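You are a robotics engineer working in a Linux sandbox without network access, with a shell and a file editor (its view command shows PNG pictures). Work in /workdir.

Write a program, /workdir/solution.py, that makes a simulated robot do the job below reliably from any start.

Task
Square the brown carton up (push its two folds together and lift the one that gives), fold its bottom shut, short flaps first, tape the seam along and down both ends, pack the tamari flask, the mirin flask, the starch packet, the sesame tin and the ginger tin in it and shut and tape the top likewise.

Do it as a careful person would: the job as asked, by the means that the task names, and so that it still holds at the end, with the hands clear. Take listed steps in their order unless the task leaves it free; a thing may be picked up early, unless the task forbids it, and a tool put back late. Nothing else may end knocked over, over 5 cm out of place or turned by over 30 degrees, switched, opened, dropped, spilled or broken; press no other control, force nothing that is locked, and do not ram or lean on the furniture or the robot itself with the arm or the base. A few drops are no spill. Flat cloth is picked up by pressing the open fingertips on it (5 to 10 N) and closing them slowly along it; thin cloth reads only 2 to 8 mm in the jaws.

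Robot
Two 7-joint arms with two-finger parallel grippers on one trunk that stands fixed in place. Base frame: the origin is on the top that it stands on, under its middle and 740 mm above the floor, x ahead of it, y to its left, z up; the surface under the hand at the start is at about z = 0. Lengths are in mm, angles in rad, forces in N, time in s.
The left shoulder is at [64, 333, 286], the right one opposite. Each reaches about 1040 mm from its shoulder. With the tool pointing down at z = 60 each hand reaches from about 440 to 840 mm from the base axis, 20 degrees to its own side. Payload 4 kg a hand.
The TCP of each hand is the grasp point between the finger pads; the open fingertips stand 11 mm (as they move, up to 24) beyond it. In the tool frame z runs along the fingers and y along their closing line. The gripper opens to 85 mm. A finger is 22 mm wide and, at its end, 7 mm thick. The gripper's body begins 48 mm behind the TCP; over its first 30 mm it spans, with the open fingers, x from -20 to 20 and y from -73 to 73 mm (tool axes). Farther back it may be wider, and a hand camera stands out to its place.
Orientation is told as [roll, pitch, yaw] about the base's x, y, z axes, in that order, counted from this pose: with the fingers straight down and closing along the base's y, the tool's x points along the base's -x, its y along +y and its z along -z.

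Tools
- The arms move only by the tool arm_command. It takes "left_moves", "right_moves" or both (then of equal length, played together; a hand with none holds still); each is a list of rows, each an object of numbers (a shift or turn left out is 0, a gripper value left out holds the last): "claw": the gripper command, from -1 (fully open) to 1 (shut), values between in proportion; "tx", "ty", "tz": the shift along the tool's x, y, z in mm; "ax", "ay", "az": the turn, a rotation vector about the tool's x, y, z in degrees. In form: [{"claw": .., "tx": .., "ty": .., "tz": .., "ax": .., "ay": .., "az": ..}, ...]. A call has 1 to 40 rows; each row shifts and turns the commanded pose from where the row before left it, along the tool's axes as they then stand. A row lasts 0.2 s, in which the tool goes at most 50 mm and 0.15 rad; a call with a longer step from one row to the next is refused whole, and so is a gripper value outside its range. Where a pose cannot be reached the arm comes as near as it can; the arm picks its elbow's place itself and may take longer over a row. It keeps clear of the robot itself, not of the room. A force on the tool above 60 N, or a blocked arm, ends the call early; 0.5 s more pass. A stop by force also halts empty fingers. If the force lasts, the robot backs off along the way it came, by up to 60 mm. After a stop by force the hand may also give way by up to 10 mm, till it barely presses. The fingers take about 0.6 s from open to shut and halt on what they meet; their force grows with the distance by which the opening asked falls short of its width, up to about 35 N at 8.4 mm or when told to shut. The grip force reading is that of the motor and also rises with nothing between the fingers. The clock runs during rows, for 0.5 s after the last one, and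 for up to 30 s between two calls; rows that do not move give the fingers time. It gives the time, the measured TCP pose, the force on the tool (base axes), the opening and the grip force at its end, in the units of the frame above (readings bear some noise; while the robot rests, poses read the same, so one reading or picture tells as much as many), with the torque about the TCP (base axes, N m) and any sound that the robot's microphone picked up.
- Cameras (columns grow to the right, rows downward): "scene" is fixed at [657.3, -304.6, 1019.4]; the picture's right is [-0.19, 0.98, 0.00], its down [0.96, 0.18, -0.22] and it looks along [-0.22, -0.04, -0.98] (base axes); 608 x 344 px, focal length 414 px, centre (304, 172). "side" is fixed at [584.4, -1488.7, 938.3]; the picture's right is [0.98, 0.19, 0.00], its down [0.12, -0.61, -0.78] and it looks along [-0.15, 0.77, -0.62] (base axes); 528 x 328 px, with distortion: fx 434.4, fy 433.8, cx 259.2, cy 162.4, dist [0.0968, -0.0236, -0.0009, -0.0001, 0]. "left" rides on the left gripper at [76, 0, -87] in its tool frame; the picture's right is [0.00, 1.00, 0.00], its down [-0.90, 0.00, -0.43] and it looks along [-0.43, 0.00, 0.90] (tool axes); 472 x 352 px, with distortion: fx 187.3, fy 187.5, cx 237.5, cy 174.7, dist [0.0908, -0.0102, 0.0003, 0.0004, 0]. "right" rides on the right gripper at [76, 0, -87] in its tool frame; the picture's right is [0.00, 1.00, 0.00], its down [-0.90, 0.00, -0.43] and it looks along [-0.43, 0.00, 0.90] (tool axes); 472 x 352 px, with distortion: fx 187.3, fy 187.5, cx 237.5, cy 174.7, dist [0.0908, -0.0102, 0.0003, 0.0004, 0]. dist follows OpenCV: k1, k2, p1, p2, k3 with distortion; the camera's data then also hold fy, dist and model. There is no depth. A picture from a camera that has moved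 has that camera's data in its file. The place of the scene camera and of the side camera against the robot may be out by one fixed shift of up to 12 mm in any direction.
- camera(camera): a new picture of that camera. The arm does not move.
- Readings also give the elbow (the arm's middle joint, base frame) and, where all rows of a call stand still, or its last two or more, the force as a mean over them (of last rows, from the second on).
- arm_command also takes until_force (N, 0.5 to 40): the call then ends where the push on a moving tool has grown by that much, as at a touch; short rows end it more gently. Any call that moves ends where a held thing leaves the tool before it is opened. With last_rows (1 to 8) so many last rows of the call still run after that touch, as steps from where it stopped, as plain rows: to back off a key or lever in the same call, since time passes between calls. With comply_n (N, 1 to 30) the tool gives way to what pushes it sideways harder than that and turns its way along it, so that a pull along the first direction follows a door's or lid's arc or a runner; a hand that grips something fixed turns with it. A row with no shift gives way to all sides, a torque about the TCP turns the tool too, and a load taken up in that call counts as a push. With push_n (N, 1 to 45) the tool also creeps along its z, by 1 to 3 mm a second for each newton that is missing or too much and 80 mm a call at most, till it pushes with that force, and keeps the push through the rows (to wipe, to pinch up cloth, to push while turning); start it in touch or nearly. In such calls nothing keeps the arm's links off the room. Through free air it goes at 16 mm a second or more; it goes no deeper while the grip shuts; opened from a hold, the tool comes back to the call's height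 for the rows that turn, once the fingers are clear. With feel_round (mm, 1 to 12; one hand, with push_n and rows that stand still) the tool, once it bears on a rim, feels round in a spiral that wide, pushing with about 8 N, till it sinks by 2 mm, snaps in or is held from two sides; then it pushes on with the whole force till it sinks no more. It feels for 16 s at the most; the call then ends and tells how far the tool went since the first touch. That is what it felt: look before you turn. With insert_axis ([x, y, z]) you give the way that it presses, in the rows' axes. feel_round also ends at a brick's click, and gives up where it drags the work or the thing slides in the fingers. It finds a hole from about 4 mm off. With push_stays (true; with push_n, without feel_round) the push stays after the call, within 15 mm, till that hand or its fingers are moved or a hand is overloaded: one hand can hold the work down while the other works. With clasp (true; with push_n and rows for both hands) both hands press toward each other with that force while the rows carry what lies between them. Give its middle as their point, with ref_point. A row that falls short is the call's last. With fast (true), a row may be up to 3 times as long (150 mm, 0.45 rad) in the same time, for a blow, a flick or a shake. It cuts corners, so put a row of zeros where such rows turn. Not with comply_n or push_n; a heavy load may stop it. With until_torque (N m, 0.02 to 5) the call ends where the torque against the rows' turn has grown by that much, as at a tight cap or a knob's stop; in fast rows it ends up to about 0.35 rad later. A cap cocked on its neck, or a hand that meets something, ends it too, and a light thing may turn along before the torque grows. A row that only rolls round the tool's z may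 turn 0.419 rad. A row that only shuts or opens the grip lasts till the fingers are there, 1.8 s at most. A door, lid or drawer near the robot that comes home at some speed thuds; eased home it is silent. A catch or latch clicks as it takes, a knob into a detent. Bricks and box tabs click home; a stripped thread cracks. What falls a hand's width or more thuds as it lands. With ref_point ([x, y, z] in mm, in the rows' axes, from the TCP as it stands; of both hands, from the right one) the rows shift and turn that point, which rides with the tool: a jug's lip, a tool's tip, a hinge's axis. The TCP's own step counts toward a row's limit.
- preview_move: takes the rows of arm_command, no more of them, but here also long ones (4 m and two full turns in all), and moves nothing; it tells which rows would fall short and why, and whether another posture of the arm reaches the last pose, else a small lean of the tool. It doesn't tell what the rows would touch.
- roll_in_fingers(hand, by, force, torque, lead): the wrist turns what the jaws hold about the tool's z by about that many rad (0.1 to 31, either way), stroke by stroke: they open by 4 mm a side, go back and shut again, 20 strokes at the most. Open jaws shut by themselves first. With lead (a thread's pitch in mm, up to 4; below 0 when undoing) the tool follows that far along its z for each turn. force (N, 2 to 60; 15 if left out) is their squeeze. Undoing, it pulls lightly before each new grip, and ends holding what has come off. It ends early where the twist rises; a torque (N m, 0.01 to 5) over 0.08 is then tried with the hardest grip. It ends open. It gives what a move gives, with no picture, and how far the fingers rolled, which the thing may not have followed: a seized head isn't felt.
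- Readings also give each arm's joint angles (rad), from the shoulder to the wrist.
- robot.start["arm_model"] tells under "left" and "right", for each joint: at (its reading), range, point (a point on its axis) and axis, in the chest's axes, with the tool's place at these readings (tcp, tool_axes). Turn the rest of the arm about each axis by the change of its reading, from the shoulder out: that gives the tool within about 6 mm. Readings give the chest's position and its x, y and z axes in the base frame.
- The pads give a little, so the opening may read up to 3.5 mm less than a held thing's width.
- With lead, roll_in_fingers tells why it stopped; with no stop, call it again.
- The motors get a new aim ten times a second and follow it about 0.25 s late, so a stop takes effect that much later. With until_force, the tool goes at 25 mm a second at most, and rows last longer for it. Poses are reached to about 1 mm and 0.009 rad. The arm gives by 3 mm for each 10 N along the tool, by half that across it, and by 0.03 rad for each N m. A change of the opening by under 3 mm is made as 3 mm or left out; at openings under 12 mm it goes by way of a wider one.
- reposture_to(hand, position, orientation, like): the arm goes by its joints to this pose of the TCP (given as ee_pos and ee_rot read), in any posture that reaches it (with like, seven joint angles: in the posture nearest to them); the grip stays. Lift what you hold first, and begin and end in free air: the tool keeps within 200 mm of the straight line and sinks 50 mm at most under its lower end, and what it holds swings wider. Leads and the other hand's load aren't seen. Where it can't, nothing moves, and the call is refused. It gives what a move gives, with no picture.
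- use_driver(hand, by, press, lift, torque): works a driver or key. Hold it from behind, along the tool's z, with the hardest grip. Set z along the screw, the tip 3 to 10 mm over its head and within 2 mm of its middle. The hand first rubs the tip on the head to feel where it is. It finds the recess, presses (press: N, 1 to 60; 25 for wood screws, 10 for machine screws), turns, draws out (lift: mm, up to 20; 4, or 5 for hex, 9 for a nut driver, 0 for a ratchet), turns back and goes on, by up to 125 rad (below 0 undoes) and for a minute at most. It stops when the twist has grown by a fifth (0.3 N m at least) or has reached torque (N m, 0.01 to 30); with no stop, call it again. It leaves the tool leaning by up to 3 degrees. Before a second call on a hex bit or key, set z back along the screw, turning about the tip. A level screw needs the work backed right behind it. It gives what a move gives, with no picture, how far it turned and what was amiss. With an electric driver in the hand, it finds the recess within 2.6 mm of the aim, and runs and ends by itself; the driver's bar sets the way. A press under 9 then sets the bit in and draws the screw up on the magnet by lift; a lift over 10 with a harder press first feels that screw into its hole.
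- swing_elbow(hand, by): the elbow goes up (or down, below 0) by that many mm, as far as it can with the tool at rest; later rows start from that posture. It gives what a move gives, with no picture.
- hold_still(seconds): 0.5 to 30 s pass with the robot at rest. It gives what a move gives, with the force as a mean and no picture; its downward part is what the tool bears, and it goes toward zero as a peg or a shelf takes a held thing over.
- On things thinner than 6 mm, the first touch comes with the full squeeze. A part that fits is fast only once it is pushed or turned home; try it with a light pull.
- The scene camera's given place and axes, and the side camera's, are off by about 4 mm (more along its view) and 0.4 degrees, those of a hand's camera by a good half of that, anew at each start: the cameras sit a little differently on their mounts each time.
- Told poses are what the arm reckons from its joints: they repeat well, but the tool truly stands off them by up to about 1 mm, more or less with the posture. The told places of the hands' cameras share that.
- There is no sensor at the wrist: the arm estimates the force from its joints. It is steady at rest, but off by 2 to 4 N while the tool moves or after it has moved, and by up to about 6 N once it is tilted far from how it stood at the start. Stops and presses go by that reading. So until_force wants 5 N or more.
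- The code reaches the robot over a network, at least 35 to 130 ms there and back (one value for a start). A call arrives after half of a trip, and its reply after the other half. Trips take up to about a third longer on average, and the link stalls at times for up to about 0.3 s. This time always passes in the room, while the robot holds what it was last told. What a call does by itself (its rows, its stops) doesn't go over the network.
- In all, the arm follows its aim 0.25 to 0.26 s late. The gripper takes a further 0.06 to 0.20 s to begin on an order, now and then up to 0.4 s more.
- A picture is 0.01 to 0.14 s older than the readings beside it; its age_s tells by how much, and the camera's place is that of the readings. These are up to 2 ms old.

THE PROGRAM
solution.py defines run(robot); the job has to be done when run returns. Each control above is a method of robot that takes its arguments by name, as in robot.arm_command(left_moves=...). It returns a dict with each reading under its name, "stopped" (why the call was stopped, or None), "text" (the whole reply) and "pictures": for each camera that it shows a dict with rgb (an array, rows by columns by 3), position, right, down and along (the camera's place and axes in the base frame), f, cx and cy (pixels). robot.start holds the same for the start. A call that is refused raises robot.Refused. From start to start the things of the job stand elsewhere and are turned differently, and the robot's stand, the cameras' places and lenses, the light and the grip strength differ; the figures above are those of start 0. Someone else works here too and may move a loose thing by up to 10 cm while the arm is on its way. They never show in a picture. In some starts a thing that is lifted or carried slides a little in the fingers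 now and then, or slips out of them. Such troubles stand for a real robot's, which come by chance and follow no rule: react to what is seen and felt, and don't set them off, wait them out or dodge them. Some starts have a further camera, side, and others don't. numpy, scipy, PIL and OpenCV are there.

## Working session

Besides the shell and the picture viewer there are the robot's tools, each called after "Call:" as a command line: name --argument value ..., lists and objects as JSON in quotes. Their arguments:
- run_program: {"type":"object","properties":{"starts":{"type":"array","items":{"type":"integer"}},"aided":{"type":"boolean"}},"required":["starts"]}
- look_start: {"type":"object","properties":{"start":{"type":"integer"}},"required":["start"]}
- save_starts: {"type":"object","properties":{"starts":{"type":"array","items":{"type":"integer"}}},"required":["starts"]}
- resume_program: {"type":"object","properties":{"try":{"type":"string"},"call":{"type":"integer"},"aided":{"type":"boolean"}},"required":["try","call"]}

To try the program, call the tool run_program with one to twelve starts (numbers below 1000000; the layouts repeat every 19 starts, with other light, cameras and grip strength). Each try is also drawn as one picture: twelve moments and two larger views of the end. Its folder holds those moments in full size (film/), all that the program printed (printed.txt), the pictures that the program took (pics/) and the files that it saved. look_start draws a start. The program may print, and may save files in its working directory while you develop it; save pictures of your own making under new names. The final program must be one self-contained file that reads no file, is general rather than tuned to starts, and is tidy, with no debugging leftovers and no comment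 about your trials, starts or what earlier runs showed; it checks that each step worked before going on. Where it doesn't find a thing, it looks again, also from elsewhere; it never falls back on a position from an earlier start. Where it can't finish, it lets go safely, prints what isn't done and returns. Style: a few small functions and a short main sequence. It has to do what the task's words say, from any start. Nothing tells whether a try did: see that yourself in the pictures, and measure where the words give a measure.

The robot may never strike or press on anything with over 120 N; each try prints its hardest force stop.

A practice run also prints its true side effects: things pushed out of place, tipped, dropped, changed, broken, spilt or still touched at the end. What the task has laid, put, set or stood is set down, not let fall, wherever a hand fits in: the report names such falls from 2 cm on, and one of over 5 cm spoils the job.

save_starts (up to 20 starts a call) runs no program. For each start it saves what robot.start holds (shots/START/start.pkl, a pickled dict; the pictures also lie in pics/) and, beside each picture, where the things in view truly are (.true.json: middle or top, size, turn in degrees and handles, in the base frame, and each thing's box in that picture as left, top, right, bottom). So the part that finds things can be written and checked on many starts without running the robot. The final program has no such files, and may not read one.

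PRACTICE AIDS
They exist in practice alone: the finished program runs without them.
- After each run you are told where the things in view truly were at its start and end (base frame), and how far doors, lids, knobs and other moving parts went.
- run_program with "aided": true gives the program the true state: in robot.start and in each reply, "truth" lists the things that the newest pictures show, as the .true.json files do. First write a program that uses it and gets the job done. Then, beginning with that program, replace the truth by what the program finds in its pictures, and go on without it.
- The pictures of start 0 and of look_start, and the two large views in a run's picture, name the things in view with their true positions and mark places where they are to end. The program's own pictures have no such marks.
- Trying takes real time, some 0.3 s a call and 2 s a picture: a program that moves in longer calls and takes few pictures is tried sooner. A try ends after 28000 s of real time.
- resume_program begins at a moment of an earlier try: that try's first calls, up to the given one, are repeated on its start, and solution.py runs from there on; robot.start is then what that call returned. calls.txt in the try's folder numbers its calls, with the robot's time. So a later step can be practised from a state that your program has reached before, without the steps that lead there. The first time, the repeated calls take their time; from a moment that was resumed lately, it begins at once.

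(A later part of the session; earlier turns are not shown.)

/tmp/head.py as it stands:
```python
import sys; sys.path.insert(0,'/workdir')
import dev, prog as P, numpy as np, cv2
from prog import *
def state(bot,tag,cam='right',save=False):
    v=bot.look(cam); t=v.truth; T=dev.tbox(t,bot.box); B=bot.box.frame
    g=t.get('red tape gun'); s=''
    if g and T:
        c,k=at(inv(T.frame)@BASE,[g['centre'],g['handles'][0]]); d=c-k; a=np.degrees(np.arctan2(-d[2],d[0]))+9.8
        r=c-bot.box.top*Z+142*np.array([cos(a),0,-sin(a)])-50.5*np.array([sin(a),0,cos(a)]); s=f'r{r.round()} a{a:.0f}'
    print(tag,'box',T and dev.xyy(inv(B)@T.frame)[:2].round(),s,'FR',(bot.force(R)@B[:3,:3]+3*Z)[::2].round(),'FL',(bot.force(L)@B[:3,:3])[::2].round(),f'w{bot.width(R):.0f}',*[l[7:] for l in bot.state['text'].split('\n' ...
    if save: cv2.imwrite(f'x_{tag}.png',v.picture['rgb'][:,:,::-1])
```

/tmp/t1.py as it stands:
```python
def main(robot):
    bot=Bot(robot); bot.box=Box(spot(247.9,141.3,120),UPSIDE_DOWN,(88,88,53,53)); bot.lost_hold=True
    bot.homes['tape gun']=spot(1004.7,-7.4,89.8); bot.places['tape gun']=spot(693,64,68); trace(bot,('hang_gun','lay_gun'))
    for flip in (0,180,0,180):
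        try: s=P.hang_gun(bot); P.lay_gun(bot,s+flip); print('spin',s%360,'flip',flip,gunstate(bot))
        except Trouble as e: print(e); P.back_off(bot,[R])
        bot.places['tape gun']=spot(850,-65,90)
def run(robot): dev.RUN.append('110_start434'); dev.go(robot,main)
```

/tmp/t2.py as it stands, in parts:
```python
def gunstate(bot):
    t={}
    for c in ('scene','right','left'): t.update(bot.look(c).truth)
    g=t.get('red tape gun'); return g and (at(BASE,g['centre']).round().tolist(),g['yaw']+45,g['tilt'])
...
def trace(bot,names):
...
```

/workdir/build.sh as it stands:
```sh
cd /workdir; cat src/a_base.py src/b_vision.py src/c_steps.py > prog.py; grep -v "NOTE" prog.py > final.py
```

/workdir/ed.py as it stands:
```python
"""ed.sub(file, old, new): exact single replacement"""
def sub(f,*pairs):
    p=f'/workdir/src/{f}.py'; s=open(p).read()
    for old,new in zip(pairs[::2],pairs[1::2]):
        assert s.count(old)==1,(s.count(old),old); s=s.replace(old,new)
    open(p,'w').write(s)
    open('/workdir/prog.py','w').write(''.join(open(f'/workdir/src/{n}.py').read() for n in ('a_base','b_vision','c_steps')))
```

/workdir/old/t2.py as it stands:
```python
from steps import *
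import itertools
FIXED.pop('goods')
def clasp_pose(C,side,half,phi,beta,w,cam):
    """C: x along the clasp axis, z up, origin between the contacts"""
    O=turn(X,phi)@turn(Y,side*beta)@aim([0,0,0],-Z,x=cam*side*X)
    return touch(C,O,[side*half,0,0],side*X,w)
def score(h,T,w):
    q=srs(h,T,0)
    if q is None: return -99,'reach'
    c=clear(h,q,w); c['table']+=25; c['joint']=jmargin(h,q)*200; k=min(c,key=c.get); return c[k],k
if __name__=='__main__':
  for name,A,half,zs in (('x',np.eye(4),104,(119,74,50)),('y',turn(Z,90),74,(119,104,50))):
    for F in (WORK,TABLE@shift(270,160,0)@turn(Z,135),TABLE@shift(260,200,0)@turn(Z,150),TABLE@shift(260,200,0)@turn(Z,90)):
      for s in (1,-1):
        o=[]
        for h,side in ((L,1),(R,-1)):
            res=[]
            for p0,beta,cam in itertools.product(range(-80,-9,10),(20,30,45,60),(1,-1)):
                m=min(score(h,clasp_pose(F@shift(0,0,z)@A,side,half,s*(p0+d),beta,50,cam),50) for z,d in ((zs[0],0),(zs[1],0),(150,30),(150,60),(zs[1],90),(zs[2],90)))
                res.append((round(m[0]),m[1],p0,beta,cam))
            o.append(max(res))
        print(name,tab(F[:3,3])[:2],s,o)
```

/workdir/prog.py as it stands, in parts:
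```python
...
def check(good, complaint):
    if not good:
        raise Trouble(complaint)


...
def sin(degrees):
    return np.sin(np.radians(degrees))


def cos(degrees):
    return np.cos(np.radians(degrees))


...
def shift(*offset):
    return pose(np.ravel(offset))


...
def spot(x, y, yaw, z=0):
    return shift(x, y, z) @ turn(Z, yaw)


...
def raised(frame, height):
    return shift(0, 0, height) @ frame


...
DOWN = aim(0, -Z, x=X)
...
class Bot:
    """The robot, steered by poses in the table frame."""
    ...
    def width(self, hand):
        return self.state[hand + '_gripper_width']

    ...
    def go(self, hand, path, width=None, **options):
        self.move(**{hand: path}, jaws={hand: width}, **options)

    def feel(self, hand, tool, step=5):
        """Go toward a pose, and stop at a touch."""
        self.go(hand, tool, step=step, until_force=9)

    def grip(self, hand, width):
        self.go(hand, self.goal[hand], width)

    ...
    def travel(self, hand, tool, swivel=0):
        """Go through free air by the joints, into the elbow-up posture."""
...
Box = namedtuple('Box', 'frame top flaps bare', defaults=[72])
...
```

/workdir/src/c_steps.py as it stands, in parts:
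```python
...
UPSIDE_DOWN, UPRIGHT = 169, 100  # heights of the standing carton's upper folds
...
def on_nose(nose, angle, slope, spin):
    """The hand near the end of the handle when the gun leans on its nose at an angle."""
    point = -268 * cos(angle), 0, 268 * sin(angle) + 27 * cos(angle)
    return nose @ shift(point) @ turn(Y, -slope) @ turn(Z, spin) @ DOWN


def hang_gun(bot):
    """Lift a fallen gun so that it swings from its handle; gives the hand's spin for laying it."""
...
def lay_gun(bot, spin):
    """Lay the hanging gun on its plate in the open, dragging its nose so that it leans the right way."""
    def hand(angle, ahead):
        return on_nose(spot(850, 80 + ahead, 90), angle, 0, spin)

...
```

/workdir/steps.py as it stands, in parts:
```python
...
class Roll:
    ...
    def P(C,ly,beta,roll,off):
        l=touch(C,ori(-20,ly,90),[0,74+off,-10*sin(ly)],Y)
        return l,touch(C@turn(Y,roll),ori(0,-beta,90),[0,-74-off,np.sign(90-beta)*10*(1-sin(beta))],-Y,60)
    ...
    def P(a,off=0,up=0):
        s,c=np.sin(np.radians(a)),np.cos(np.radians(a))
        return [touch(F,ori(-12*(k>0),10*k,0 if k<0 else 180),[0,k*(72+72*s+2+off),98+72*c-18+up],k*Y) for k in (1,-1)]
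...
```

View /workdir/v/a.png

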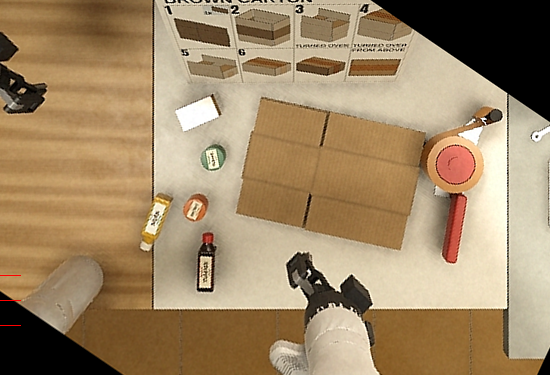

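```bash
cd /workdir; cat > e_tmp.py <<'E'
from ed import sub
sub('c_steps','''def on_nose(nose, angle, slope, spin):
    """The hand near the end of the handle when the gun leans on its nose at an angle."""
    point = -268 * cos(angle), 0, 268 * sin(angle) + 27 * cos(angle)
''','''def on_nose(nose, angle, slope, spin, length=257):
    """The hand near the end of the handle when the gun leans on its nose at an angle."""
    point = -length * cos(angle), 0, length * sin(angle) + 27 * cos(angle)
''',
'''    def hand(angle, ahead):
        return on_nose(spot(850, 80 + ahead, 90), angle, 0, spin)

    bot.travel(R, shift(840, -20, 350) @ DOWN)
    bot.travel(R, raised(hand(90, -20), 55))
    bot.go(R, [raised(hand(90, -20), 25), hand(80, -10), hand(65, 0)], step=8)
    bot.grip(R, 19.5)
    bot.go(R, [hand(angle, 0) for angle in range(56, 0, -6)], step=12)
''','''    def hand(y, angle, length):
        return on_nose(spot(830, y, 90), angle, 0, spin, length)

    bot.travel(R, shift(840, -20, 340) @ DOWN)
    bot.travel(R, hand(120, 90, 320))
    bot.feel(R, hand(120, 90, 250), step=3)
    length = bot.goal[R][2, 3]
    bot.grip(R, 19.5)
    bot.go(R, hand(-40, 90, length), step=12)
    bot.go(R, [hand(15 + angle / 4, angle, length) for angle in range(68, 0, -6)], step=12)
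''')
E
python e_tmp.py; sh build.sh; sed -i 's/spot(850,-65,90)/spot(830,-120,90)/; s/(0,180,0,180)/(0,180,0)/' /tmp/t1.py; cat /tmp/head.py /tmp/t2.py /tmp/t1.py > solution.py
```

```text
(no output)
```

Call:
resume_program --try "113_start434" --call 153 --aided true

```text
start 434: the program ran to its end; ended at 560 s after 101 calls; force stops 0; side effects: tape gun on the floor; picture: runs/116_start434/film.png
truly, at the start (base frame, mm): brown carton middle [438.0, -588.0, 2.0], turned -59.0 degrees; tamari flask middle [179.0, -423.0, 17.0], turned 146.0 degrees; brown carton inside top [402.0, -610.0, 74.0], turned -59.0 degrees; mirin flask middle [292.0, -426.0, 17.0], turned -53.0 degrees; starch packet middle [363.0, -367.0, 18.0], turned -59.0 degrees; sesame tin middle [287.0, -304.0, 19.0], turned -45.0 degrees; ginger tin middle [490.0, -398.0, 20.0], turned -13.0 degrees; brown carton left top flap middle [490.0, -521.0, 8.0], turned to 0.0 degrees (shut 90.0, open 0.0); brown carton left wall middle [422.0, -563.0, 8.0], turned to 2.0 degrees (shut 90.0, open 0.0); brown carton front top flap middle [509.0, -545.0, 2.0], turned to 0.0 degrees (shut 90.0, open 0.0); brown carton left bottom flap middle [354.0, -604.0, 8.0], turned to 0.0 degrees (shut 90.0, open 0.0); brown carton front bottom flap middle [366.0, -632.0, 2.0], turned to 0.0 degrees (shut 90.0, open 0.0); brown carton back top flap middle [582.0, -664.0, 11.0], turned to 0.0 degrees (shut 90.0, open 0.0); brown carton back wall middle [511.0, -708.0, 11.0], turned to 178.0 degrees (shut 90.0, open 0.0); carton leaflet middle [762.0, -354.0, 133.0], turned -41.0 degrees; brown carton back bottom flap middle [439.0, -751.0, 11.0], turned to 0.0 degrees (shut 90.0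, open 0.0)
truly, at the end (base frame, mm): brown carton middle [198.0, -53.0, 119.0], turned -108.0 degrees; tamari flask middle [179.0, -423.0, 17.0], turned 146.0 degrees; brown carton inside top [266.0, -76.0, 161.0], turned -108.0 degrees; mirin flask middle [292.0, -426.0, 17.0], turned -53.0 degrees; starch packet middle [363.0, -367.0, 18.0], turned -59.0 degrees; sesame tin middle [287.0, -304.0, 19.0], turned -45.0 degrees; ginger tin middle [482.0, -392.0, 20.0], turned -12.0 degrees; brown carton left bottom flap middle [285.0, -16.0, 164.0], turned to 88.6 degrees (shut 90.0, open 0.0); brown carton front bottom flap middle [225.0, -62.0, 189.0], turned to 53.0 degrees (shut 90.0, open 0.0); brown carton back bottom flap middle [306.0, -95.0, 189.0], turned to 52.9 degrees (shut 90.0, open 0.0); brown carton left wall middle [298.0, 18.0, 119.0], turned to 87.5 degrees (shut 90.0, open 0.0); brown carton right bottom flap middle [246.0, -142.0, 164.0], turned to 88.6 degrees (shut 90.0, open 0.0); brown carton back wall middle [333.0, -104.0, 119.0], turned to 92.5 degrees (shut 90.0, open 0.0); brown carton left top flap middle [298.0, 18.0, 39.0], turned to -1.0 degrees (shut 90.0, open 0.0); brown carton right wall middle [233.0, -176.0, 119.0], turned to 87.5 degrees (shut 90.0, open 0.0); brown carton back top flap middle [332.0, -104.0, 35.0], turned to 0.5 degrees (shut 90.0, open 0.0)
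truly, parts that move: brown carton left top flap turns from 90 (shut) to 0 (open) degrees: 0 at the start, -1 to 0 on the way, -1 at the end; brown carton left wall turns from 90 (shut) to 0 (open) degrees: 2 at the start, 2 to 87.5 on the way, 87.5 at the end; brown carton front top flap turns from 90 (shut) to 0 (open) degrees: 0 at the start, 0 to 1.5 on the way, 1.5 at the end; brown carton left bottom flap turns from 90 (shut) to 0 (open) degrees: 0 at the start, 0 to 88.6 on the way, 88.6 at the end; brown carton front bottom flap turns from 90 (shut) to 0 (open) degrees: 0 at the start, 0 to 53 on the way, 53 at the end; brown carton back top flap turns from 90 (shut) to 0 (open) degrees: 0 at the start, 0 to 0.5 on the way, 0.5 at the end; brown carton back wall turns from 90 (shut) to 0 (open) degrees: 178 at the start, 92.5 to 178 on the way, 92.5 at the end; brown carton back bottom flap turns from 90 (shut) to 0 (open) degrees: 0 at the start, 0 to 52.9 on the way, 52.9 at the end
#18 lay_gun:1088 stopped in row 11 (right hand): the force on the tool changed by as much as was asked; the commanded pose now lies on the row's line, as far along as the tool got
spin 0 flip 0 ([811.0, -172.0, 29.0], 90.0, 0)
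spin 0 flip 180 None
cannot find the tape gun
#101 back_off:745 out of reach
done
```

```bash
cd /workdir; grep -v '^lay_gun.*TROUBLE' runs/116_start434/log.txt | grep -v 'survey:681' | cut -c1-100 | head -100
```

```text
#1 401s close_in:699 R[682. -23. 285.] e0 F[ 0.5  0.6 -0.4] w85.1 
   #2 close_in:700 locate q0.57 tape gun [ 57. -11.]  [693.8  64.2  68.8] err [ 0.3  0.8 -0.2] 
#3 404s hang_gun:1069 R[670. -43. 267.] e0 F[1.8 0.  1.9] w85.1 
#4 405s hang_gun:1070 R[670. -44.  97.] e0 F[ 0.7 -0.4  2.1] w50.5 
        gun-hand [ 24. 107. -68.] d 129.0 tilt 0
#6 409s hang_gun:1071 R[670. -44.  27.] e0 F[1.1 0.4 0.4] w50.5 
        gun-hand [ 24. 107.   2.] d 110.0 tilt 0
#8 410s hang_gun:1072 R[670. -44.  27.] e0 F[1.6 0.1 0.6] w22.0 
        gun-hand [ 24. 107.   2.] d 110.0 tilt 0
#10 415s hang_gun:1074 R[698.  29. 256.] e2 F[ 1.1 -0.1 -3.1] w22.0 
        gun-hand [ 14.  87. -82.] d 120.0 tilt 45
#12 416s hang_gun:1075 R[698.  28. 257.] e1 F[ 4.2  0.1 -2.5] w22.0 
        gun-hand [ 14.  87. -81.] d 120.0 tilt 44
#14 418s hang_gun:1077 R[698.  28. 337.] e1 F[-1.1  1.4 -3.1] w22.0 
        gun-hand [ 14.  88. -82.] d 122.0 tilt 44
#16 422s lay_gun:1086 R[840. -20. 340.] e0 F[ 0.8  2.5 -2.4] w22.0 
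#17 427s lay_gun:1087 R[830. 119. 320.] e0 F[ 2.9 -0.5 -0.2] w22.0 
#18 430s lay_gun:1088 R[831. 116. 296.] e0 F[-0.4  0.2 -3.3] w22.0 stopped in row 11 (right hand): t
        gun-hand [-15.  87. -83.] d 121.0 tilt 45
#20 431s lay_gun:1090 R[831. 116. 297.] e1 F[-0.8  2.2 -3.1] w22.0 
        gun-hand [-16.  86. -84.] d 121.0 tilt 45
#22 435s lay_gun:1091 R[830. -39. 296.] e1 F[-1.4  2.1 -2.8] w22.0 
        gun-hand [-18.  85. -83.] d 120.0 tilt 45
#24 443s lay_gun:1092 R[ 829. -279.   37.] e2 F[0.2 0.6 0.1] w22.0 
        gun-hand [-18. 107.  -8.] d 109.0 tilt 0
#26 444s lay_gun:1094 R[ 829. -279.   37.] e2 F[0.1 1.3 1. ] w54.7 
        gun-hand [-18. 107.  -8.] d 109.0 tilt 0
#28 446s lay_gun:1095 R[ 830. -280.  137.] e1 F[-1.1  1.1 -0.2] w84.7 
        gun-hand [ -19.  108. -108.] d 154.0 tilt 0
#33 448s close_in:699 R[ 831. -208.  286.] e0 F[-1.2  1.9  1.3] w84.7 
   #34 close_in:700 locate q0.48 tape gun [48. -2.]  [ 810.2 -171.1   89.8] err [ 0.7  0.9 -0.2] 
#35 450s close_in:699 R[ 810. -260.  285.] e0 F[-0.5  2.3  3.3] w84.7 
   #36 close_in:700 locate q0.52 tape gun [52. -7.]  [ 809.9 -171.8   89.4] err [ 0.   1.2 -0.6] 
#37 452s hang_gun:1069 R[ 826. -281.  267.] e0 F[1.5 1.8 0.8] w84.7 
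#38 453s hang_gun:1070 R[ 826. -281.   97.] e1 F[0.6 0.6 2.4] w50.2 
        gun-hand [-15. 109. -68.] d 129.0 tilt 0
#40 457s hang_gun:1071 R[ 826. -281.   27.] e1 F[1.3 1.6 1.5] w50.2 
        gun-hand [-15. 109.   2.] d 110.0 tilt 0
#42 458s hang_gun:1072 R[ 826. -281.   27.] e0 F[0.4 1.5 1.3] w22.0 
        gun-hand [-15. 109.   2.] d 110.0 tilt 0
#44 463s hang_gun:1074 R[ 827. -204.  258.] e1 F[ 0.8  0.6 -4.4] w22.0 
        gun-hand [-17.  85. -82.] d 119.0 tilt 45
#46 464s hang_gun:1075 R[ 826. -204.  257.] e1 F[-0.7 -0.7 -3.1] w22.0 
        gun-hand [-17.  84. -81.] d 118.0 tilt 45
#48 466s hang_gun:1077 R[ 826. -204.  337.] e1 F[ 1.1  1.1 -4.3] w22.0 
        gun-hand [-16.  77. -88.] d 118.0 tilt 49
#50 472s lay_gun:1086 R[840. -20. 340.] e0 F[ 1.8  0.5 -2.8] w22.0 
#51 478s lay_gun:1087 R[831. 121. 319.] e0 F[ 0.6  0.1 -2.6] w22.0 
#52 484s lay_gun:1088 R[830. 121. 251.] e1 F[ 2.1  1.3 -1.3] w22.0 
        gun-hand [ 16. -76. -89.] d 118.0 tilt 49
#54 485s lay_gun:1090 R[831. 120. 250.] e1 F[ 2.1  1.4 -2. ] w22.0 
        gun-hand [ 17. -77. -88.] d 118.0 tilt 49
#56 488s lay_gun:1091 R[830. -39. 250.] e1 F[-0.1  2.4 -3.1] w22.0 
        gun-hand [ 17. -77. -88.] d 118.0 tilt 49
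#58 496s lay_gun:1092 R[ 832. -240.   42.] e9 F[ 1.4 -3.8  6.3] w22.0 
        gun-hand [ 17. -77. -86.] d 117.0 tilt 48
#60 498s lay_gun:1094 R[ 832. -241.   42.] e9 F[1.1 3.3 0.9] w54.7 heard: thud 
#63 499s lay_gun:1095 R[ 830. -234.  136.] e0 F[1.  0.3 0.9] w85.1 
#69 510s close_in:699 R[ 830. -209.  285.] e0 F[-0.8  0.1  1.4] w85.1 
   #70 close_in:700 locate q-0.46 tape gun [-51. -46.]  None False 
#71 512s survey:676 R[ 830. -209.  285.] e0 F[-0.6 -0.1  1.4] w85.1 
   #75 survey:684 locate q-0.47 tape gun [-48. -47.]  None False 
   #79 survey:684 locate q-0.46 tape gun [-50. -46.]  None False 
   #83 survey:684 locate q-0.41 tape gun [-50. -41.]  None False 
   #87 survey:684 locate q-0.37 tape gun [-52. -37.]  None False 
   #91 survey:684 locate q-0.36 tape gun [-49. -36.]  None False 
   #99 survey:684 locate q-0.48 tape gun [-54. -48.]  None False 
#100 559s back_off:741 R[ 915. -150.  299.] e2 F[0.8 0.8 0.5] w85.1 
#101 560s back_off:745 R[ 916. -161.  340.] e0 F[ 0.6 -1.1  0.6] w85.1 out of reach
TROUBLE back_off:745 out of reach
```

```bash
cd /workdir; cat > e_tmp.py <<'E'
from ed import sub
sub('c_steps','length=257','length=270',
'''    bot.travel(R, hand(120, 90, 320))
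    bot.feel(R, hand(120, 90, 250), step=3)
''','''    bot.travel(R, hand(120, 90, 322))
    bot.feel(R, hand(120, 90, 265), step=3)
''',
'hand(15 + angle / 4, angle, length) for angle in range(68, 0, -6)','hand(40 + angle / 4, angle, length) for angle in range(68, 0, -6)')
E
python e_tmp.py; sh build.sh; sed -i 's/spot(830,-120,90)/spot(830,-110,90)/; s/(0,180,0)/(0,180,0)/' /tmp/t1.py; cat /tmp/head.py /tmp/t2.py /tmp/t1.py > solution.py
```

```text
(no output)
```

Call:
resume_program --try "113_start434" --call 153 --aided true

```text
start 434: the program ran to its end; ended at 564 s after 94 calls; force stops 0; side effects: none; picture: runs/117_start434/film.png
truly, at the start (base frame, mm): brown carton middle [438.0, -588.0, 2.0], turned -59.0 degrees; tamari flask middle [179.0, -423.0, 17.0], turned 146.0 degrees; brown carton inside top [402.0, -610.0, 74.0], turned -59.0 degrees; mirin flask middle [292.0, -426.0, 17.0], turned -53.0 degrees; starch packet middle [363.0, -367.0, 18.0], turned -59.0 degrees; sesame tin middle [287.0, -304.0, 19.0], turned -45.0 degrees; ginger tin middle [490.0, -398.0, 20.0], turned -13.0 degrees; brown carton left top flap middle [490.0, -521.0, 8.0], turned to 0.0 degrees (shut 90.0, open 0.0); brown carton left wall middle [422.0, -563.0, 8.0], turned to 2.0 degrees (shut 90.0, open 0.0); brown carton front top flap middle [509.0, -545.0, 2.0], turned to 0.0 degrees (shut 90.0, open 0.0); brown carton left bottom flap middle [354.0, -604.0, 8.0], turned to 0.0 degrees (shut 90.0, open 0.0); brown carton front bottom flap middle [366.0, -632.0, 2.0], turned to 0.0 degrees (shut 90.0, open 0.0); brown carton back top flap middle [582.0, -664.0, 11.0], turned to 0.0 degrees (shut 90.0, open 0.0); brown carton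 back wall middle [511.0, -708.0, 11.0], turned to 178.0 degrees (shut 90.0, open 0.0); carton leaflet middle [762.0, -354.0, 133.0], turned -41.0 degrees; brown carton back bottom flap middle [439.0, -751.0, 11.0], turned to 0.0 degrees (shut 90.0, open 0.0)
truly, at the end (base frame, mm): brown carton middle [198.0, -53.0, 119.0], turned -108.0 degrees; tamari flask middle [179.0, -423.0, 17.0], turned 146.0 degrees; brown carton inside top [266.0, -76.0, 161.0], turned -108.0 degrees; mirin flask middle [292.0, -426.0, 17.0], turned -53.0 degrees; starch packet middle [363.0, -367.0, 18.0], turned -59.0 degrees; sesame tin middle [287.0, -304.0, 19.0], turned -45.0 degrees; ginger tin middle [481.0, -392.0, 20.0], turned -12.0 degrees; brown carton left bottom flap middle [285.0, -16.0, 164.0], turned to 88.6 degrees (shut 90.0, open 0.0); brown carton front bottom flap middle [225.0, -62.0, 189.0], turned to 53.0 degrees (shut 90.0, open 0.0); brown carton back bottom flap middle [306.0, -95.0, 189.0], turned to 52.9 degrees (shut 90.0, open 0.0); brown carton left wall middle [298.0, 18.0, 119.0], turned to 87.5 degrees (shut 90.0, open 0.0); brown carton right bottom flap middle [246.0, -142.0, 164.0], turned to 88.6 degrees (shut 90.0, open 0.0); brown carton back wall middle [333.0, -104.0, 119.0], turned to 92.5 degrees (shut 90.0, open 0.0); brown carton left top flap middle [298.0, 18.0, 39.0], turned to -1.0 degrees (shut 90.0, open 0.0); brown carton right wall middle [233.0, -176.0, 119.0], turned to 87.5 degrees (shut 90.0, open 0.0); brown carton back top flap middle [332.0, -104.0, 35.0], turned to 0.5 degrees (shut 90.0, open 0.0)
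truly, parts that move: brown carton left top flap turns from 90 (shut) to 0 (open) degrees: 0 at the start, -1 to 0 on the way, -1 at the end; brown carton left wall turns from 90 (shut) to 0 (open) degrees: 2 at the start, 2 to 87.5 on the way, 87.5 at the end; brown carton front top flap turns from 90 (shut) to 0 (open) degrees: 0 at the start, 0 to 1.5 on the way, 1.5 at the end; brown carton left bottom flap turns from 90 (shut) to 0 (open) degrees: 0 at the start, 0 to 88.6 on the way, 88.6 at the end; brown carton front bottom flap turns from 90 (shut) to 0 (open) degrees: 0 at the start, 0 to 53 on the way, 53 at the end; brown carton back top flap turns from 90 (shut) to 0 (open) degrees: 0 at the start, 0 to 0.5 on the way, 0.5 at the end; brown carton back wall turns from 90 (shut) to 0 (open) degrees: 178 at the start, 92.5 to 178 on the way, 92.5 at the end; brown carton back bottom flap turns from 90 (shut) to 0 (open) degrees: 0 at the start, 0 to 52.9 on the way, 52.9 at the end
#18 lay_gun:1088 stopped in row 16 (right hand): the force on the tool changed by as much as was asked; the commanded pose now lies on the row's line, as far along as the tool got
#24 lay_gun:1092 stopped in row 4 (right hand): the held thing left the tool; the commanded pose is now the measured one
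stopped in row 4 (right hand): the held thing left the tool; the commanded pose is now the measured one
#26 back_off:735 stopped in row 11 (right hand): the force on the tool changed by as much as was asked; the commanded pose now lies on the row's line, as far along as the tool got
cannot find the tape gun
#61 back_off:745 out of reach
cannot find the tape gun
#94 back_off:745 out of reach
done
```

```bash
cd /workdir; grep -v '^lay_gun.*TROUBLE' runs/117_start434/log.txt | grep -v 'survey:681\|hang_gun:10\(69\|70\|71\|72\|75\)' | cut -c1-90 | uniq | head -90
```

```text
#1 401s close_in:699 R[682. -23. 285.] e0 F[-0.6 -0.4 -0.7] w85.1 
   #2 close_in:700 locate q0.57 tape gun [ 57. -11.]  [693.7  64.1  68.9] err [ 0.1  0.8 -
        gun-hand [ 29. 120. -68.] d 141.0 tilt 0
        gun-hand [ 29. 120.   2.] d 123.0 tilt 0
        gun-hand [ 28. 120.   2.] d 123.0 tilt 0
#10 415s hang_gun:1074 R[698.  26. 271.] e0 F[0.6 0.  0. ] w22.0 
        gun-hand [   4.   61. -121.] d 135.0 tilt 73
        gun-hand [   3.   61. -120.] d 135.0 tilt 73
#14 418s hang_gun:1077 R[697.  26. 351.] e0 F[ 0.3  1.7 -4.9] w22.0 
        gun-hand [ -12.   14. -133.] d 134.0 tilt 99
#16 422s lay_gun:1086 R[841. -20. 340.] e0 F[ 0.4  0.8 -2.3] w22.0 
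#17 427s lay_gun:1087 R[831. 120. 322.] e0 F[ 2.7  1.  -2.4] w22.0 
#18 431s lay_gun:1088 R[831. 120. 286.] e0 F[ 2.5  0.1 -0.5] w22.0 stopped in row 16 (righ
        gun-hand [ -16.   10. -132.] d 133.0 tilt 98
#20 432s lay_gun:1090 R[830. 120. 286.] e1 F[ 1.1  0.1 -2.5] w22.0 
        gun-hand [ -15.   10. -133.] d 134.0 tilt 98
#22 436s lay_gun:1091 R[830. -40. 286.] e1 F[ 0.8 -0.3 -1.5] w22.0 
        gun-hand [ -15.   17. -132.] d 134.0 tilt 95
#24 437s lay_gun:1092 R[830. -62. 271.] e0 F[-0.2  2.3  1.5] w19.4 stopped in row 4 (right
TROUBLE lay_gun:1092 stopped in row 4 (right hand): the held thing left the tool; the comm
#25 446s back_off:735 R[830. -63.  75.] e1 F[0.4 1.6 0.1] w18.6 
#26 449s back_off:735 R[830. -63.  24.] e0 F[ 1.2 -0.1  4. ] w18.6 stopped in row 11 (righ
#27 450s back_off:741 R[830. -63.  24.] e0 F[1.9 0.1 2.9] w30.8 
#28 452s back_off:745 R[781. -74. 188.] e0 F[1.4 1.1 1.6] w30.8 
#29 454s close_in:699 R[ 830. -199.  285.] e0 F[-0.3  2.   0.1] w30.8 
   #30 close_in:700 locate q-0.43 tape gun [-58. -43.]  None False 
#31 456s survey:676 R[ 830. -198.  285.] e0 F[-0.4  2.   0.1] w85.1 
   #35 survey:684 locate q-0.47 tape gun [-47. -47.]  None False 
   #39 survey:684 locate q-0.36 tape gun [-46. -36.]  None False 
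   #43 survey:684 locate q-0.31 tape gun [-48. -31.]  None False 
   #47 survey:684 locate q-0.38 tape gun [-48. -38.]  None False 
   #51 survey:684 locate q-0.29 tape gun [-48. -29.]  None False 
   #59 survey:684 locate q-0.32 tape gun [-48. -32.]  None False 
#60 507s back_off:741 R[ 915. -151.  300.] e1 F[-0.1  1.6  0.7] w85.1 
#61 508s back_off:745 R[ 915. -160.  340.] e0 F[1.6 2.9 1. ] w85.1 out of reach
TROUBLE back_off:745 out of reach
#62 512s close_in:699 R[ 830. -198.  285.] e0 F[1.8 0.6 1.5] w85.1 
   #63 close_in:700 locate q-0.44 tape gun [-56. -44.]  None False 
#64 513s survey:676 R[ 830. -198.  285.] e0 F[1.6 0.4 1.5] w85.1 
   #68 survey:684 locate q-0.47 tape gun [-47. -48.]  None False 
   #72 survey:684 locate q-0.36 tape gun [-47. -36.]  None False 
   #76 survey:684 locate q-0.31 tape gun [-49. -31.]  None False 
   #80 survey:684 locate q-0.38 tape gun [-47. -38.]  None False 
   #84 survey:684 locate q-0.29 tape gun [-48. -29.]  None False 
   #92 survey:684 locate q-0.32 tape gun [-49. -32.]  None False 
#93 562s back_off:741 R[ 915. -151.  299.] e1 F[-1.8  1.8  0.9] w85.1 
#94 564s back_off:745 R[ 915. -160.  340.] e0 F[0.4 0.1 1.4] w85.1 out of reach
TROUBLE back_off:745 out of reach
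```

```bash
cd /workdir; cat > e_tmp.py <<'E'
from ed import sub
sub('c_steps','''    bot.grip(R, 19.5)
    bot.go(R, hand(-40, 90, length), step=12)
''','''    bot.go(R, [hand(110, 90, length - 3), hand(-30, 90, length - 4)], step=10)
    bot.grip(R, 19.5)
''',
'hand(40 + angle / 4, angle, length) for angle in range(68, 0, -6)','hand(10 + angle / 4, angle, length) for angle in range(68, 0, -6)')
E
python e_tmp.py; sh build.sh; sed -i 's/spot(830,-110,90)/spot(830,-130,90)/; s/print(e); P.back_off(bot,\[R\])/print(e,gunstate(bot)); return/' /tmp/t1.py; cat /tmp/head.py /tmp/t2.py /tmp/t1.py > solution.py
```

```text
(no output)
```

Call:
resume_program --try "113_start434" --call 153 --aided true

```text
start 434: the program ran to its end; ended at 428 s after 20 calls; force stops 0; side effects: none; picture: runs/118_start434/film.png
truly, at the start (base frame, mm): brown carton middle [438.0, -588.0, 2.0], turned -59.0 degrees; tamari flask middle [179.0, -423.0, 17.0], turned 146.0 degrees; brown carton inside top [402.0, -610.0, 74.0], turned -59.0 degrees; mirin flask middle [292.0, -426.0, 17.0], turned -53.0 degrees; starch packet middle [363.0, -367.0, 18.0], turned -59.0 degrees; sesame tin middle [287.0, -304.0, 19.0], turned -45.0 degrees; ginger tin middle [490.0, -398.0, 20.0], turned -13.0 degrees; brown carton left top flap middle [490.0, -521.0, 8.0], turned to 0.0 degrees (shut 90.0, open 0.0); brown carton left wall middle [422.0, -563.0, 8.0], turned to 2.0 degrees (shut 90.0, open 0.0); brown carton front top flap middle [509.0, -545.0, 2.0], turned to 0.0 degrees (shut 90.0, open 0.0); brown carton left bottom flap middle [354.0, -604.0, 8.0], turned to 0.0 degrees (shut 90.0, open 0.0); brown carton front bottom flap middle [366.0,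 -632.0, 2.0], turned to 0.0 degrees (shut 90.0, open 0.0); brown carton back top flap middle [582.0, -664.0, 11.0], turned to 0.0 degrees (shut 90.0, open 0.0); brown carton back wall middle [511.0, -708.0, 11.0], turned to 178.0 degrees (shut 90.0, open 0.0); carton leaflet middle [762.0, -354.0, 133.0], turned -41.0 degrees; brown carton back bottom flap middle [439.0, -751.0, 11.0], turned to 0.0 degrees (shut 90.0, open 0.0)
truly, at the end (base frame, mm): brown carton middle [198.0, -53.0, 119.0], turned -108.0 degrees; tamari flask middle [179.0, -423.0, 17.0], turned 146.0 degrees; brown carton inside top [266.0, -76.0, 161.0], turned -108.0 degrees; mirin flask middle [292.0, -426.0, 17.0], turned -53.0 degrees; starch packet middle [363.0, -367.0, 18.0], turned -59.0 degrees; sesame tin middle [287.0, -304.0, 19.0], turned -45.0 degrees; ginger tin middle [482.0, -393.0, 20.0], turned -12.0 degrees; brown carton left bottom flap middle [285.0, -16.0, 164.0], turned to 88.6 degrees (shut 90.0, open 0.0); brown carton front bottom flap middle [225.0, -62.0, 189.0], turned to 53.0 degrees (shut 90.0, open 0.0); brown carton back bottom flap middle [306.0, -95.0, 189.0], turned to 52.9 degrees (shut 90.0, open 0.0); brown carton left wall middle [298.0, 18.0, 119.0], turned to 87.5 degrees (shut 90.0, open 0.0); brown carton right bottom flap middle [246.0, -142.0, 164.0], turned to 88.6 degrees (shut 90.0, open 0.0); carton leaflet middle [763.0, -353.0, 133.0], turned -42.0 degrees; red tape gun middle [574.0, -393.0, 49.0], turned -55.0 degrees; brown carton back wall middle [333.0, -104.0, 119.0], turned to 92.5 degrees (shut 90.0, open 0.0); brown carton left top flap middle [298.0, 18.0, 39.0], turned to -1.0 degrees (shut 90.0, open 0.0)
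truly, parts that move: brown carton left top flap turns from 90 (shut) to 0 (open) degrees: 0 at the start, -1 to 0 on the way, -1 at the end; brown carton left wall turns from 90 (shut) to 0 (open) degrees: 2 at the start, 2 to 87.5 on the way, 87.5 at the end; brown carton front top flap turns from 90 (shut) to 0 (open) degrees: 0 at the start, 0 to 0 on the way, 0 at the end; brown carton left bottom flap turns from 90 (shut) to 0 (open) degrees: 0 at the start, 0 to 88.6 on the way, 88.6 at the end; brown carton front bottom flap turns from 90 (shut) to 0 (open) degrees: 0 at the start, 0 to 53 on the way, 53 at the end; brown carton back top flap turns from 90 (shut) to 0 (open) degrees: 0 at the start, 0 to 0 on the way, 0 at the end; brown carton back wall turns from 90 (shut) to 0 (open) degrees: 178 at the start, 92.5 to 178 on the way, 92.5 at the end; brown carton back bottom flap turns from 90 (shut) to 0 (open) degrees: 0 at the start, 0 to 52.9 on the way, 52.9 at the end
#17 lay_gun:1087 stopped (right hand): the held thing left the tool; the commanded pose is now the measured one
stopped (right hand): the held thing left the tool; the commanded pose is now the measured one ([684.0, 128.0, 49.0], -10.0, 90)
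done
```

```bash
cd /workdir; grep -v '^lay_gun.*TROUBLE' runs/118_start434/log.txt | grep -A1 'lay_gun\|hang_gun:1077' | grep -v '^--' | cut -c1-90 | uniq | head -90
```

```text
#14 418s hang_gun:1077 R[698.  26. 351.] e1 F[-0.4  1.9 -5.7] w22.0 
        gun-hand [   3.   59. -121.] d 135.0 tilt 73
#16 422s lay_gun:1086 R[839. -21. 340.] e0 F[-0.3  2.5 -2.7] w22.0 
#17 427s lay_gun:1087 R[830. 121. 325.] e0 F[ 2.3 -0.6  1.8] w0.0 stopped (right hand): th
TROUBLE lay_gun:1087 stopped (right hand): the held thing left the tool; the commanded pos
```

```bash
cd /workdir; cat > e_tmp.py <<'E'
from ed import sub
sub('c_steps','''    bot.grip(R, 0)
    check(18 < bot.width(R) < 27, 'the handle of the tape gun is not between the fingers')
    bot.go(R, raised(bot.goal[R], 80), step=15)
    return''','''    bot.go(R, raised(bot.goal[R], 45), step=15, wait=4)
    bot.grip(R, 0)
    check(18 < bot.width(R) < 27, 'the handle of the tape gun is not between the fingers')
    bot.go(R, raised(bot.goal[R], 35))
    return''')
E
python e_tmp.py; sh build.sh; cat > /tmp/t1.py <<'E'
def main(robot):
    bot=Bot(robot); bot.box=Box(spot(247.9,141.3,120),UPSIDE_DOWN,(88,88,53,53)); bot.lost_hold=True
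    bot.homes['tape gun']=spot(1004.7,-7.4,89.8); bot.places['tape gun']=spot(866,-62,90); trace(bot,('hang_gun','lay_gun'))
    for flip in (0,180,0):
        try: s=P.hang_gun(bot); P.lay_gun(bot,s+flip); print('spin',s%360,'flip',flip,gunstate(bot))
        except Trouble as e: print(e,gunstate(bot)); return
        bot.places['tape gun']=spot(830,-130,90)
def run(robot): dev.RUN.append('110_start434'); dev.go(robot,main)
E
cat /tmp/head.py /tmp/t2.py /tmp/t1.py > solution.py; sed -n 203,209p runs/115_start434/calls.txt
```

```text
203 489.0 s camera
204 490.2 s arm_command
205 490.3 s camera
206 491.6 s arm_command
207 491.7 s camera
208 491.9 s camera
209 492.0 s camera
```

Call:
resume_program --try "115_start434" --call 206 --aided true

```text
start 434: the program ran to its end; ended at 543 s after 34 calls; force stops 0; side effects: none; picture: runs/119_start434/film.png
truly, at the start (base frame, mm): brown carton middle [438.0, -588.0, 2.0], turned -59.0 degrees; tamari flask middle [179.0, -423.0, 17.0], turned 146.0 degrees; brown carton inside top [402.0, -610.0, 74.0], turned -59.0 degrees; mirin flask middle [292.0, -426.0, 17.0], turned -53.0 degrees; starch packet middle [363.0, -367.0, 18.0], turned -59.0 degrees; sesame tin middle [287.0, -304.0, 19.0], turned -45.0 degrees; ginger tin middle [490.0, -398.0, 20.0], turned -13.0 degrees; brown carton left top flap middle [490.0, -521.0, 8.0], turned to 0.0 degrees (shut 90.0, open 0.0); brown carton left wall middle [422.0, -563.0, 8.0], turned to 2.0 degrees (shut 90.0, open 0.0); brown carton front top flap middle [509.0, -545.0, 2.0], turned to 0.0 degrees (shut 90.0, open 0.0); brown carton left bottom flap middle [354.0, -604.0, 8.0], turned to 0.0 degrees (shut 90.0, open 0.0);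 brown carton front bottom flap middle [366.0, -632.0, 2.0], turned to 0.0 degrees (shut 90.0, open 0.0); brown carton back top flap middle [582.0, -664.0, 11.0], turned to 0.0 degrees (shut 90.0, open 0.0); brown carton back wall middle [511.0, -708.0, 11.0], turned to 178.0 degrees (shut 90.0, open 0.0); carton leaflet middle [762.0, -354.0, 133.0], turned -41.0 degrees; brown carton back bottom flap middle [439.0, -751.0, 11.0], turned to 0.0 degrees (shut 90.0, open 0.0)
truly, at the end (base frame, mm): brown carton middle [198.0, -53.0, 119.0], turned -108.0 degrees; tamari flask middle [179.0, -423.0, 17.0], turned 146.0 degrees; brown carton inside top [266.0, -76.0, 161.0], turned -108.0 degrees; mirin flask middle [292.0, -426.0, 17.0], turned -53.0 degrees; starch packet middle [363.0, -367.0, 18.0], turned -59.0 degrees; sesame tin middle [287.0, -304.0, 19.0], turned -45.0 degrees; ginger tin middle [482.0, -393.0, 20.0], turned -12.0 degrees; brown carton left bottom flap middle [285.0, -16.0, 164.0], turned to 88.6 degrees (shut 90.0, open 0.0); brown carton front bottom flap middle [225.0, -62.0, 189.0], turned to 53.0 degrees (shut 90.0, open 0.0); brown carton back bottom flap middle [306.0, -95.0, 189.0], turned to 52.9 degrees (shut 90.0, open 0.0); brown carton left wall middle [298.0, 18.0, 119.0], turned to 87.5 degrees (shut 90.0, open 0.0); red tape gun middle [672.0, -703.0, 49.0], turned 88.0 degrees; brown carton right bottom flap middle [246.0, -142.0, 164.0], turned to 88.6 degrees (shut 90.0, open 0.0); brown carton back wall middle [333.0, -104.0, 119.0], turned to 92.5 degrees (shut 90.0, open 0.0); brown carton left top flap middle [298.0, 18.0, 39.0], turned to -1.0 degrees (shut 90.0, open 0.0); brown carton right wall middle [233.0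, -176.0, 119.0], turned to 87.5 degrees (shut 90.0, open 0.0)
truly, parts that move: brown carton left top flap turns from 90 (shut) to 0 (open) degrees: 0 at the start, -1 to 0 on the way, -1 at the end; brown carton left wall turns from 90 (shut) to 0 (open) degrees: 2 at the start, 2 to 87.5 on the way, 87.5 at the end; brown carton front top flap turns from 90 (shut) to 0 (open) degrees: 0 at the start, 0 to 1.5 on the way, 1.5 at the end; brown carton left bottom flap turns from 90 (shut) to 0 (open) degrees: 0 at the start, 0 to 88.6 on the way, 88.6 at the end; brown carton front bottom flap turns from 90 (shut) to 0 (open) degrees: 0 at the start, 0 to 53 on the way, 53 at the end; brown carton back top flap turns from 90 (shut) to 0 (open) degrees: 0 at the start, 0 to 0.5 on the way, 0.5 at the end; brown carton back wall turns from 90 (shut) to 0 (open) degrees: 178 at the start, 92.5 to 178 on the way, 92.5 at the end; brown carton back bottom flap turns from 90 (shut) to 0 (open) degrees: 0 at the start, 0 to 52.9 on the way, 52.9 at the end
cannot find the tape gun ([972.0, -22.0, 49.0], 133.0, 90)
done
```

```bash
cd /workdir; grep -v '^lay_gun.*TROUBLE' runs/119_start434/log.txt | grep -A1 'lay_gun\|hang_gun:107[58]' | grep -v '^--' | cut -c1-90 | uniq | head -90
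```

```text
(no output)
```

```bash
cd /workdir; sed -i 's/spot(866,-62,90)/spot(693,64,68)/; s/(0,180,0)/(180,0,180,0)/' /tmp/t1.py; cat /tmp/head.py /tmp/t2.py /tmp/t1.py > solution.py
```

```text
(no output)
```

Call:
resume_program --try "113_start434" --call 153 --aided true

```text
start 434: the program ran to its end; ended at 548 s after 93 calls; force stops 0; side effects: none; picture: runs/120_start434/film.png
truly, at the start (base frame, mm): brown carton middle [438.0, -588.0, 2.0], turned -59.0 degrees; tamari flask middle [179.0, -423.0, 17.0], turned 146.0 degrees; brown carton inside top [402.0, -610.0, 74.0], turned -59.0 degrees; mirin flask middle [292.0, -426.0, 17.0], turned -53.0 degrees; starch packet middle [363.0, -367.0, 18.0], turned -59.0 degrees; sesame tin middle [287.0, -304.0, 19.0], turned -45.0 degrees; ginger tin middle [490.0, -398.0, 20.0], turned -13.0 degrees; brown carton left top flap middle [490.0, -521.0, 8.0], turned to 0.0 degrees (shut 90.0, open 0.0); brown carton left wall middle [422.0, -563.0, 8.0], turned to 2.0 degrees (shut 90.0, open 0.0); brown carton front top flap middle [509.0, -545.0, 2.0], turned to 0.0 degrees (shut 90.0, open 0.0); brown carton left bottom flap middle [354.0, -604.0, 8.0], turned to 0.0 degrees (shut 90.0, open 0.0); brown carton front bottom flap middle [366.0, -632.0, 2.0], turned to 0.0 degrees (shut 90.0, open 0.0); brown carton back top flap middle [582.0, -664.0, 11.0], turned to 0.0 degrees (shut 90.0, open 0.0); brown carton back wall middle [511.0, -708.0, 11.0], turned to 178.0 degrees (shut 90.0, open 0.0); carton leaflet middle [762.0, -354.0, 133.0], turned -41.0 degrees; brown carton back bottom flap middle [439.0, -751.0, 11.0], turned to 0.0 degrees (shut 90.0, open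 0.0)
truly, at the end (base frame, mm): brown carton middle [198.0, -53.0, 119.0], turned -108.0 degrees; tamari flask middle [179.0, -423.0, 17.0], turned 146.0 degrees; brown carton inside top [266.0, -76.0, 161.0], turned -108.0 degrees; mirin flask middle [290.0, -426.0, 17.0], turned -55.0 degrees; starch packet middle [363.0, -367.0, 18.0], turned -59.0 degrees; sesame tin middle [287.0, -304.0, 19.0], turned -45.0 degrees; ginger tin middle [481.0, -393.0, 20.0], turned -13.0 degrees; brown carton left bottom flap middle [285.0, -16.0, 164.0], turned to 88.6 degrees (shut 90.0, open 0.0); brown carton front bottom flap middle [225.0, -62.0, 189.0], turned to 53.0 degrees (shut 90.0, open 0.0); brown carton back bottom flap middle [306.0, -95.0, 189.0], turned to 52.9 degrees (shut 90.0, open 0.0); brown carton left wall middle [298.0, 18.0, 119.0], turned to 87.5 degrees (shut 90.0, open 0.0); brown carton right bottom flap middle [246.0, -142.0, 164.0], turned to 88.6 degrees (shut 90.0, open 0.0); brown carton back wall middle [333.0, -104.0, 119.0], turned to 92.5 degrees (shut 90.0, open 0.0); brown carton left top flap middle [298.0, 18.0, 39.0], turned to -1.0 degrees (shut 90.0, open 0.0); brown carton right wall middle [233.0, -176.0, 119.0], turned to 87.5 degrees (shut 90.0, open 0.0); red tape gun middle [346.0, -595.0, 29.0], turned -96.0 degrees
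truly, parts that move: brown carton left top flap turns from 90 (shut) to 0 (open) degrees: 0 at the start, -1 to 0 on the way, -1 at the end; brown carton left wall turns from 90 (shut) to 0 (open) degrees: 2 at the start, 2 to 87.5 on the way, 87.5 at the end; brown carton front top flap turns from 90 (shut) to 0 (open) degrees: 0 at the start, 0 to 0 on the way, 0 at the end; brown carton left bottom flap turns from 90 (shut) to 0 (open) degrees: 0 at the start, 0 to 88.6 on the way, 88.6 at the end; brown carton front bottom flap turns from 90 (shut) to 0 (open) degrees: 0 at the start, 0 to 53 on the way, 53 at the end; brown carton back top flap turns from 90 (shut) to 0 (open) degrees: 0 at the start, 0 to 0 on the way, 0 at the end; brown carton back wall turns from 90 (shut) to 0 (open) degrees: 178 at the start, 92.5 to 178 on the way, 92.5 at the end; brown carton back bottom flap turns from 90 (shut) to 0 (open) degrees: 0 at the start, 0 to 52.9 on the way, 52.9 at the end
#20 lay_gun:1089 stopped in row 13 (right hand): the force on the tool changed by as much as was asked; the commanded pose now lies on the row's line, as far along as the tool got
spin 0 flip 180 ([851.0, -168.0, 27.0], 90.0, 174)
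#56 lay_gun:1089 stopped in row 11 (right hand): the force on the tool changed by as much as was asked; the commanded pose now lies on the row's line, as far along as the tool got
spin 180 flip 0 ([853.0, -141.0, 29.0], 75.0, 0)
#90 lay_gun:1087 stopped (right hand): the held thing left the tool; the commanded pose is now the measured one
stopped (right hand): the held thing left the tool; the commanded pose is now the measured one ([665.0, -176.0, 29.0], -51.0, 0)
done
```

```bash
cd /workdir; grep -v '^lay_gun.*TROUBLE' runs/120_start434/log.txt | grep -A1 'lay_gun\|hang_gun:107[58]' | grep -v '^--' | cut -c1-90 | uniq | head -90
```

```text
#12 418s hang_gun:1075 R[698.  27. 316.] e0 F[ 1.7  1.  -3.6] w22.0 
        gun-hand [  -7.   23. -139.] d 141.0 tilt 92
#16 420s hang_gun:1078 R[697.  26. 350.] e0 F[ 0.1  0.4 -2.1] w22.0 
        gun-hand [  -7.   25. -138.] d 141.0 tilt 92
#18 424s lay_gun:1087 R[840. -20. 339.] e0 F[ 1.6  1.1 -1.7] w22.0 
#19 430s lay_gun:1088 R[830. 120. 322.] e0 F[-1.2  2.2 -3.5] w22.0 
#20 433s lay_gun:1089 R[829. 120. 292.] e0 F[3.  1.3 1. ] w22.0 stopped in row 13 (right h
        gun-hand [  15.  -19. -138.] d 141.0 tilt 92
#22 437s lay_gun:1091 R[831. -29. 292.] e4 F[2.  2.5 6.8] w22.0 
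        gun-hand [  15.  -18. -139.] d 141.0 tilt 93
#24 440s lay_gun:1092 R[830. -30. 291.] e4 F[ 1.5  0.1 -0.2] w22.0 
        gun-hand [  13.  -19. -138.] d 140.0 tilt 93
#26 449s lay_gun:1093 R[ 834. -279.   42.] e6 F[1.1 1.5 9.1] w22.0 
        gun-hand [ 18. 112. -15.] d 114.0 tilt 174
#28 451s lay_gun:1095 R[ 834. -279.   42.] e7 F[1.1 1.7 2. ] w54.7 
        gun-hand [ 16. 112. -15.] d 114.0 tilt 174
#30 452s lay_gun:1096 R[ 832. -280.  137.] e2 F[0.4 1.3 1.3] w84.7 
        gun-hand [  19.  112. -110.] d 158.0 tilt 174
#48 480s hang_gun:1075 R[ 833. -201.  315.] e1 F[ 1.4  0.  -2.1] w22.0 
        gun-hand [  16.    7. -147.] d 148.0 tilt 91
#52 482s hang_gun:1078 R[ 833. -202.  350.] e1 F[ 1.7  1.7 -2.9] w22.0 
        gun-hand [  17.    8. -146.] d 147.0 tilt 91
#54 489s lay_gun:1087 R[840. -20. 340.] e0 F[-0.8  2.1 -2.4] w22.0 
#55 495s lay_gun:1088 R[830. 120. 322.] e0 F[ 0.8  0.8 -4.1] w22.0 
#56 498s lay_gun:1089 R[831. 121. 300.] e0 F[ 0.3  3.1 -2. ] w22.0 stopped in row 11 (righ
        gun-hand [ -16.   -6. -147.] d 148.0 tilt 91
#58 502s lay_gun:1091 R[830. -30. 299.] e3 F[0.4 2.5 6.9] w22.0 
        gun-hand [ -13.   -4. -147.] d 148.0 tilt 90
#60 504s lay_gun:1092 R[830. -31. 299.] e3 F[ 1.1  1.3 -1.6] w22.0 
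        gun-hand [ -13.   -4. -147.] d 148.0 tilt 90
#62 512s lay_gun:1093 R[ 832. -292.   39.] e3 F[ 2.7 -0.7  2.6] w25.1 
        gun-hand [ 22. 151.  -5.] d 153.0 tilt 8
#64 515s lay_gun:1095 R[ 832. -292.   40.] e4 F[0.1 1.  2. ] w54.7 
        gun-hand [ 21. 150. -11.] d 152.0 tilt 0
#66 516s lay_gun:1096 R[ 830. -290.  136.] e2 F[-0.6 -0.8 -0.1] w85.1 
        gun-hand [  22.  149. -108.] d 185.0 tilt 0
#84 544s hang_gun:1075 R[ 859. -178.  315.] e1 F[ 1.2  1.5 -2.3] w22.0 
        gun-hand [ -11.   18. -136.] d 138.0 tilt 95
#88 547s hang_gun:1078 R[ 859. -178.  353.] e2 F[0.8 2.6 0.7] w19.8 
        gun-hand [ -97.   41. -268.] d 288.0 tilt 84
#90 547s lay_gun:1087 R[ 859. -179.  351.] e0 F[1.8 1.6 1.2] w0.0 stopped (right hand): th
TROUBLE lay_gun:1087 stopped (right hand): the held thing left the tool; the commanded pos
```

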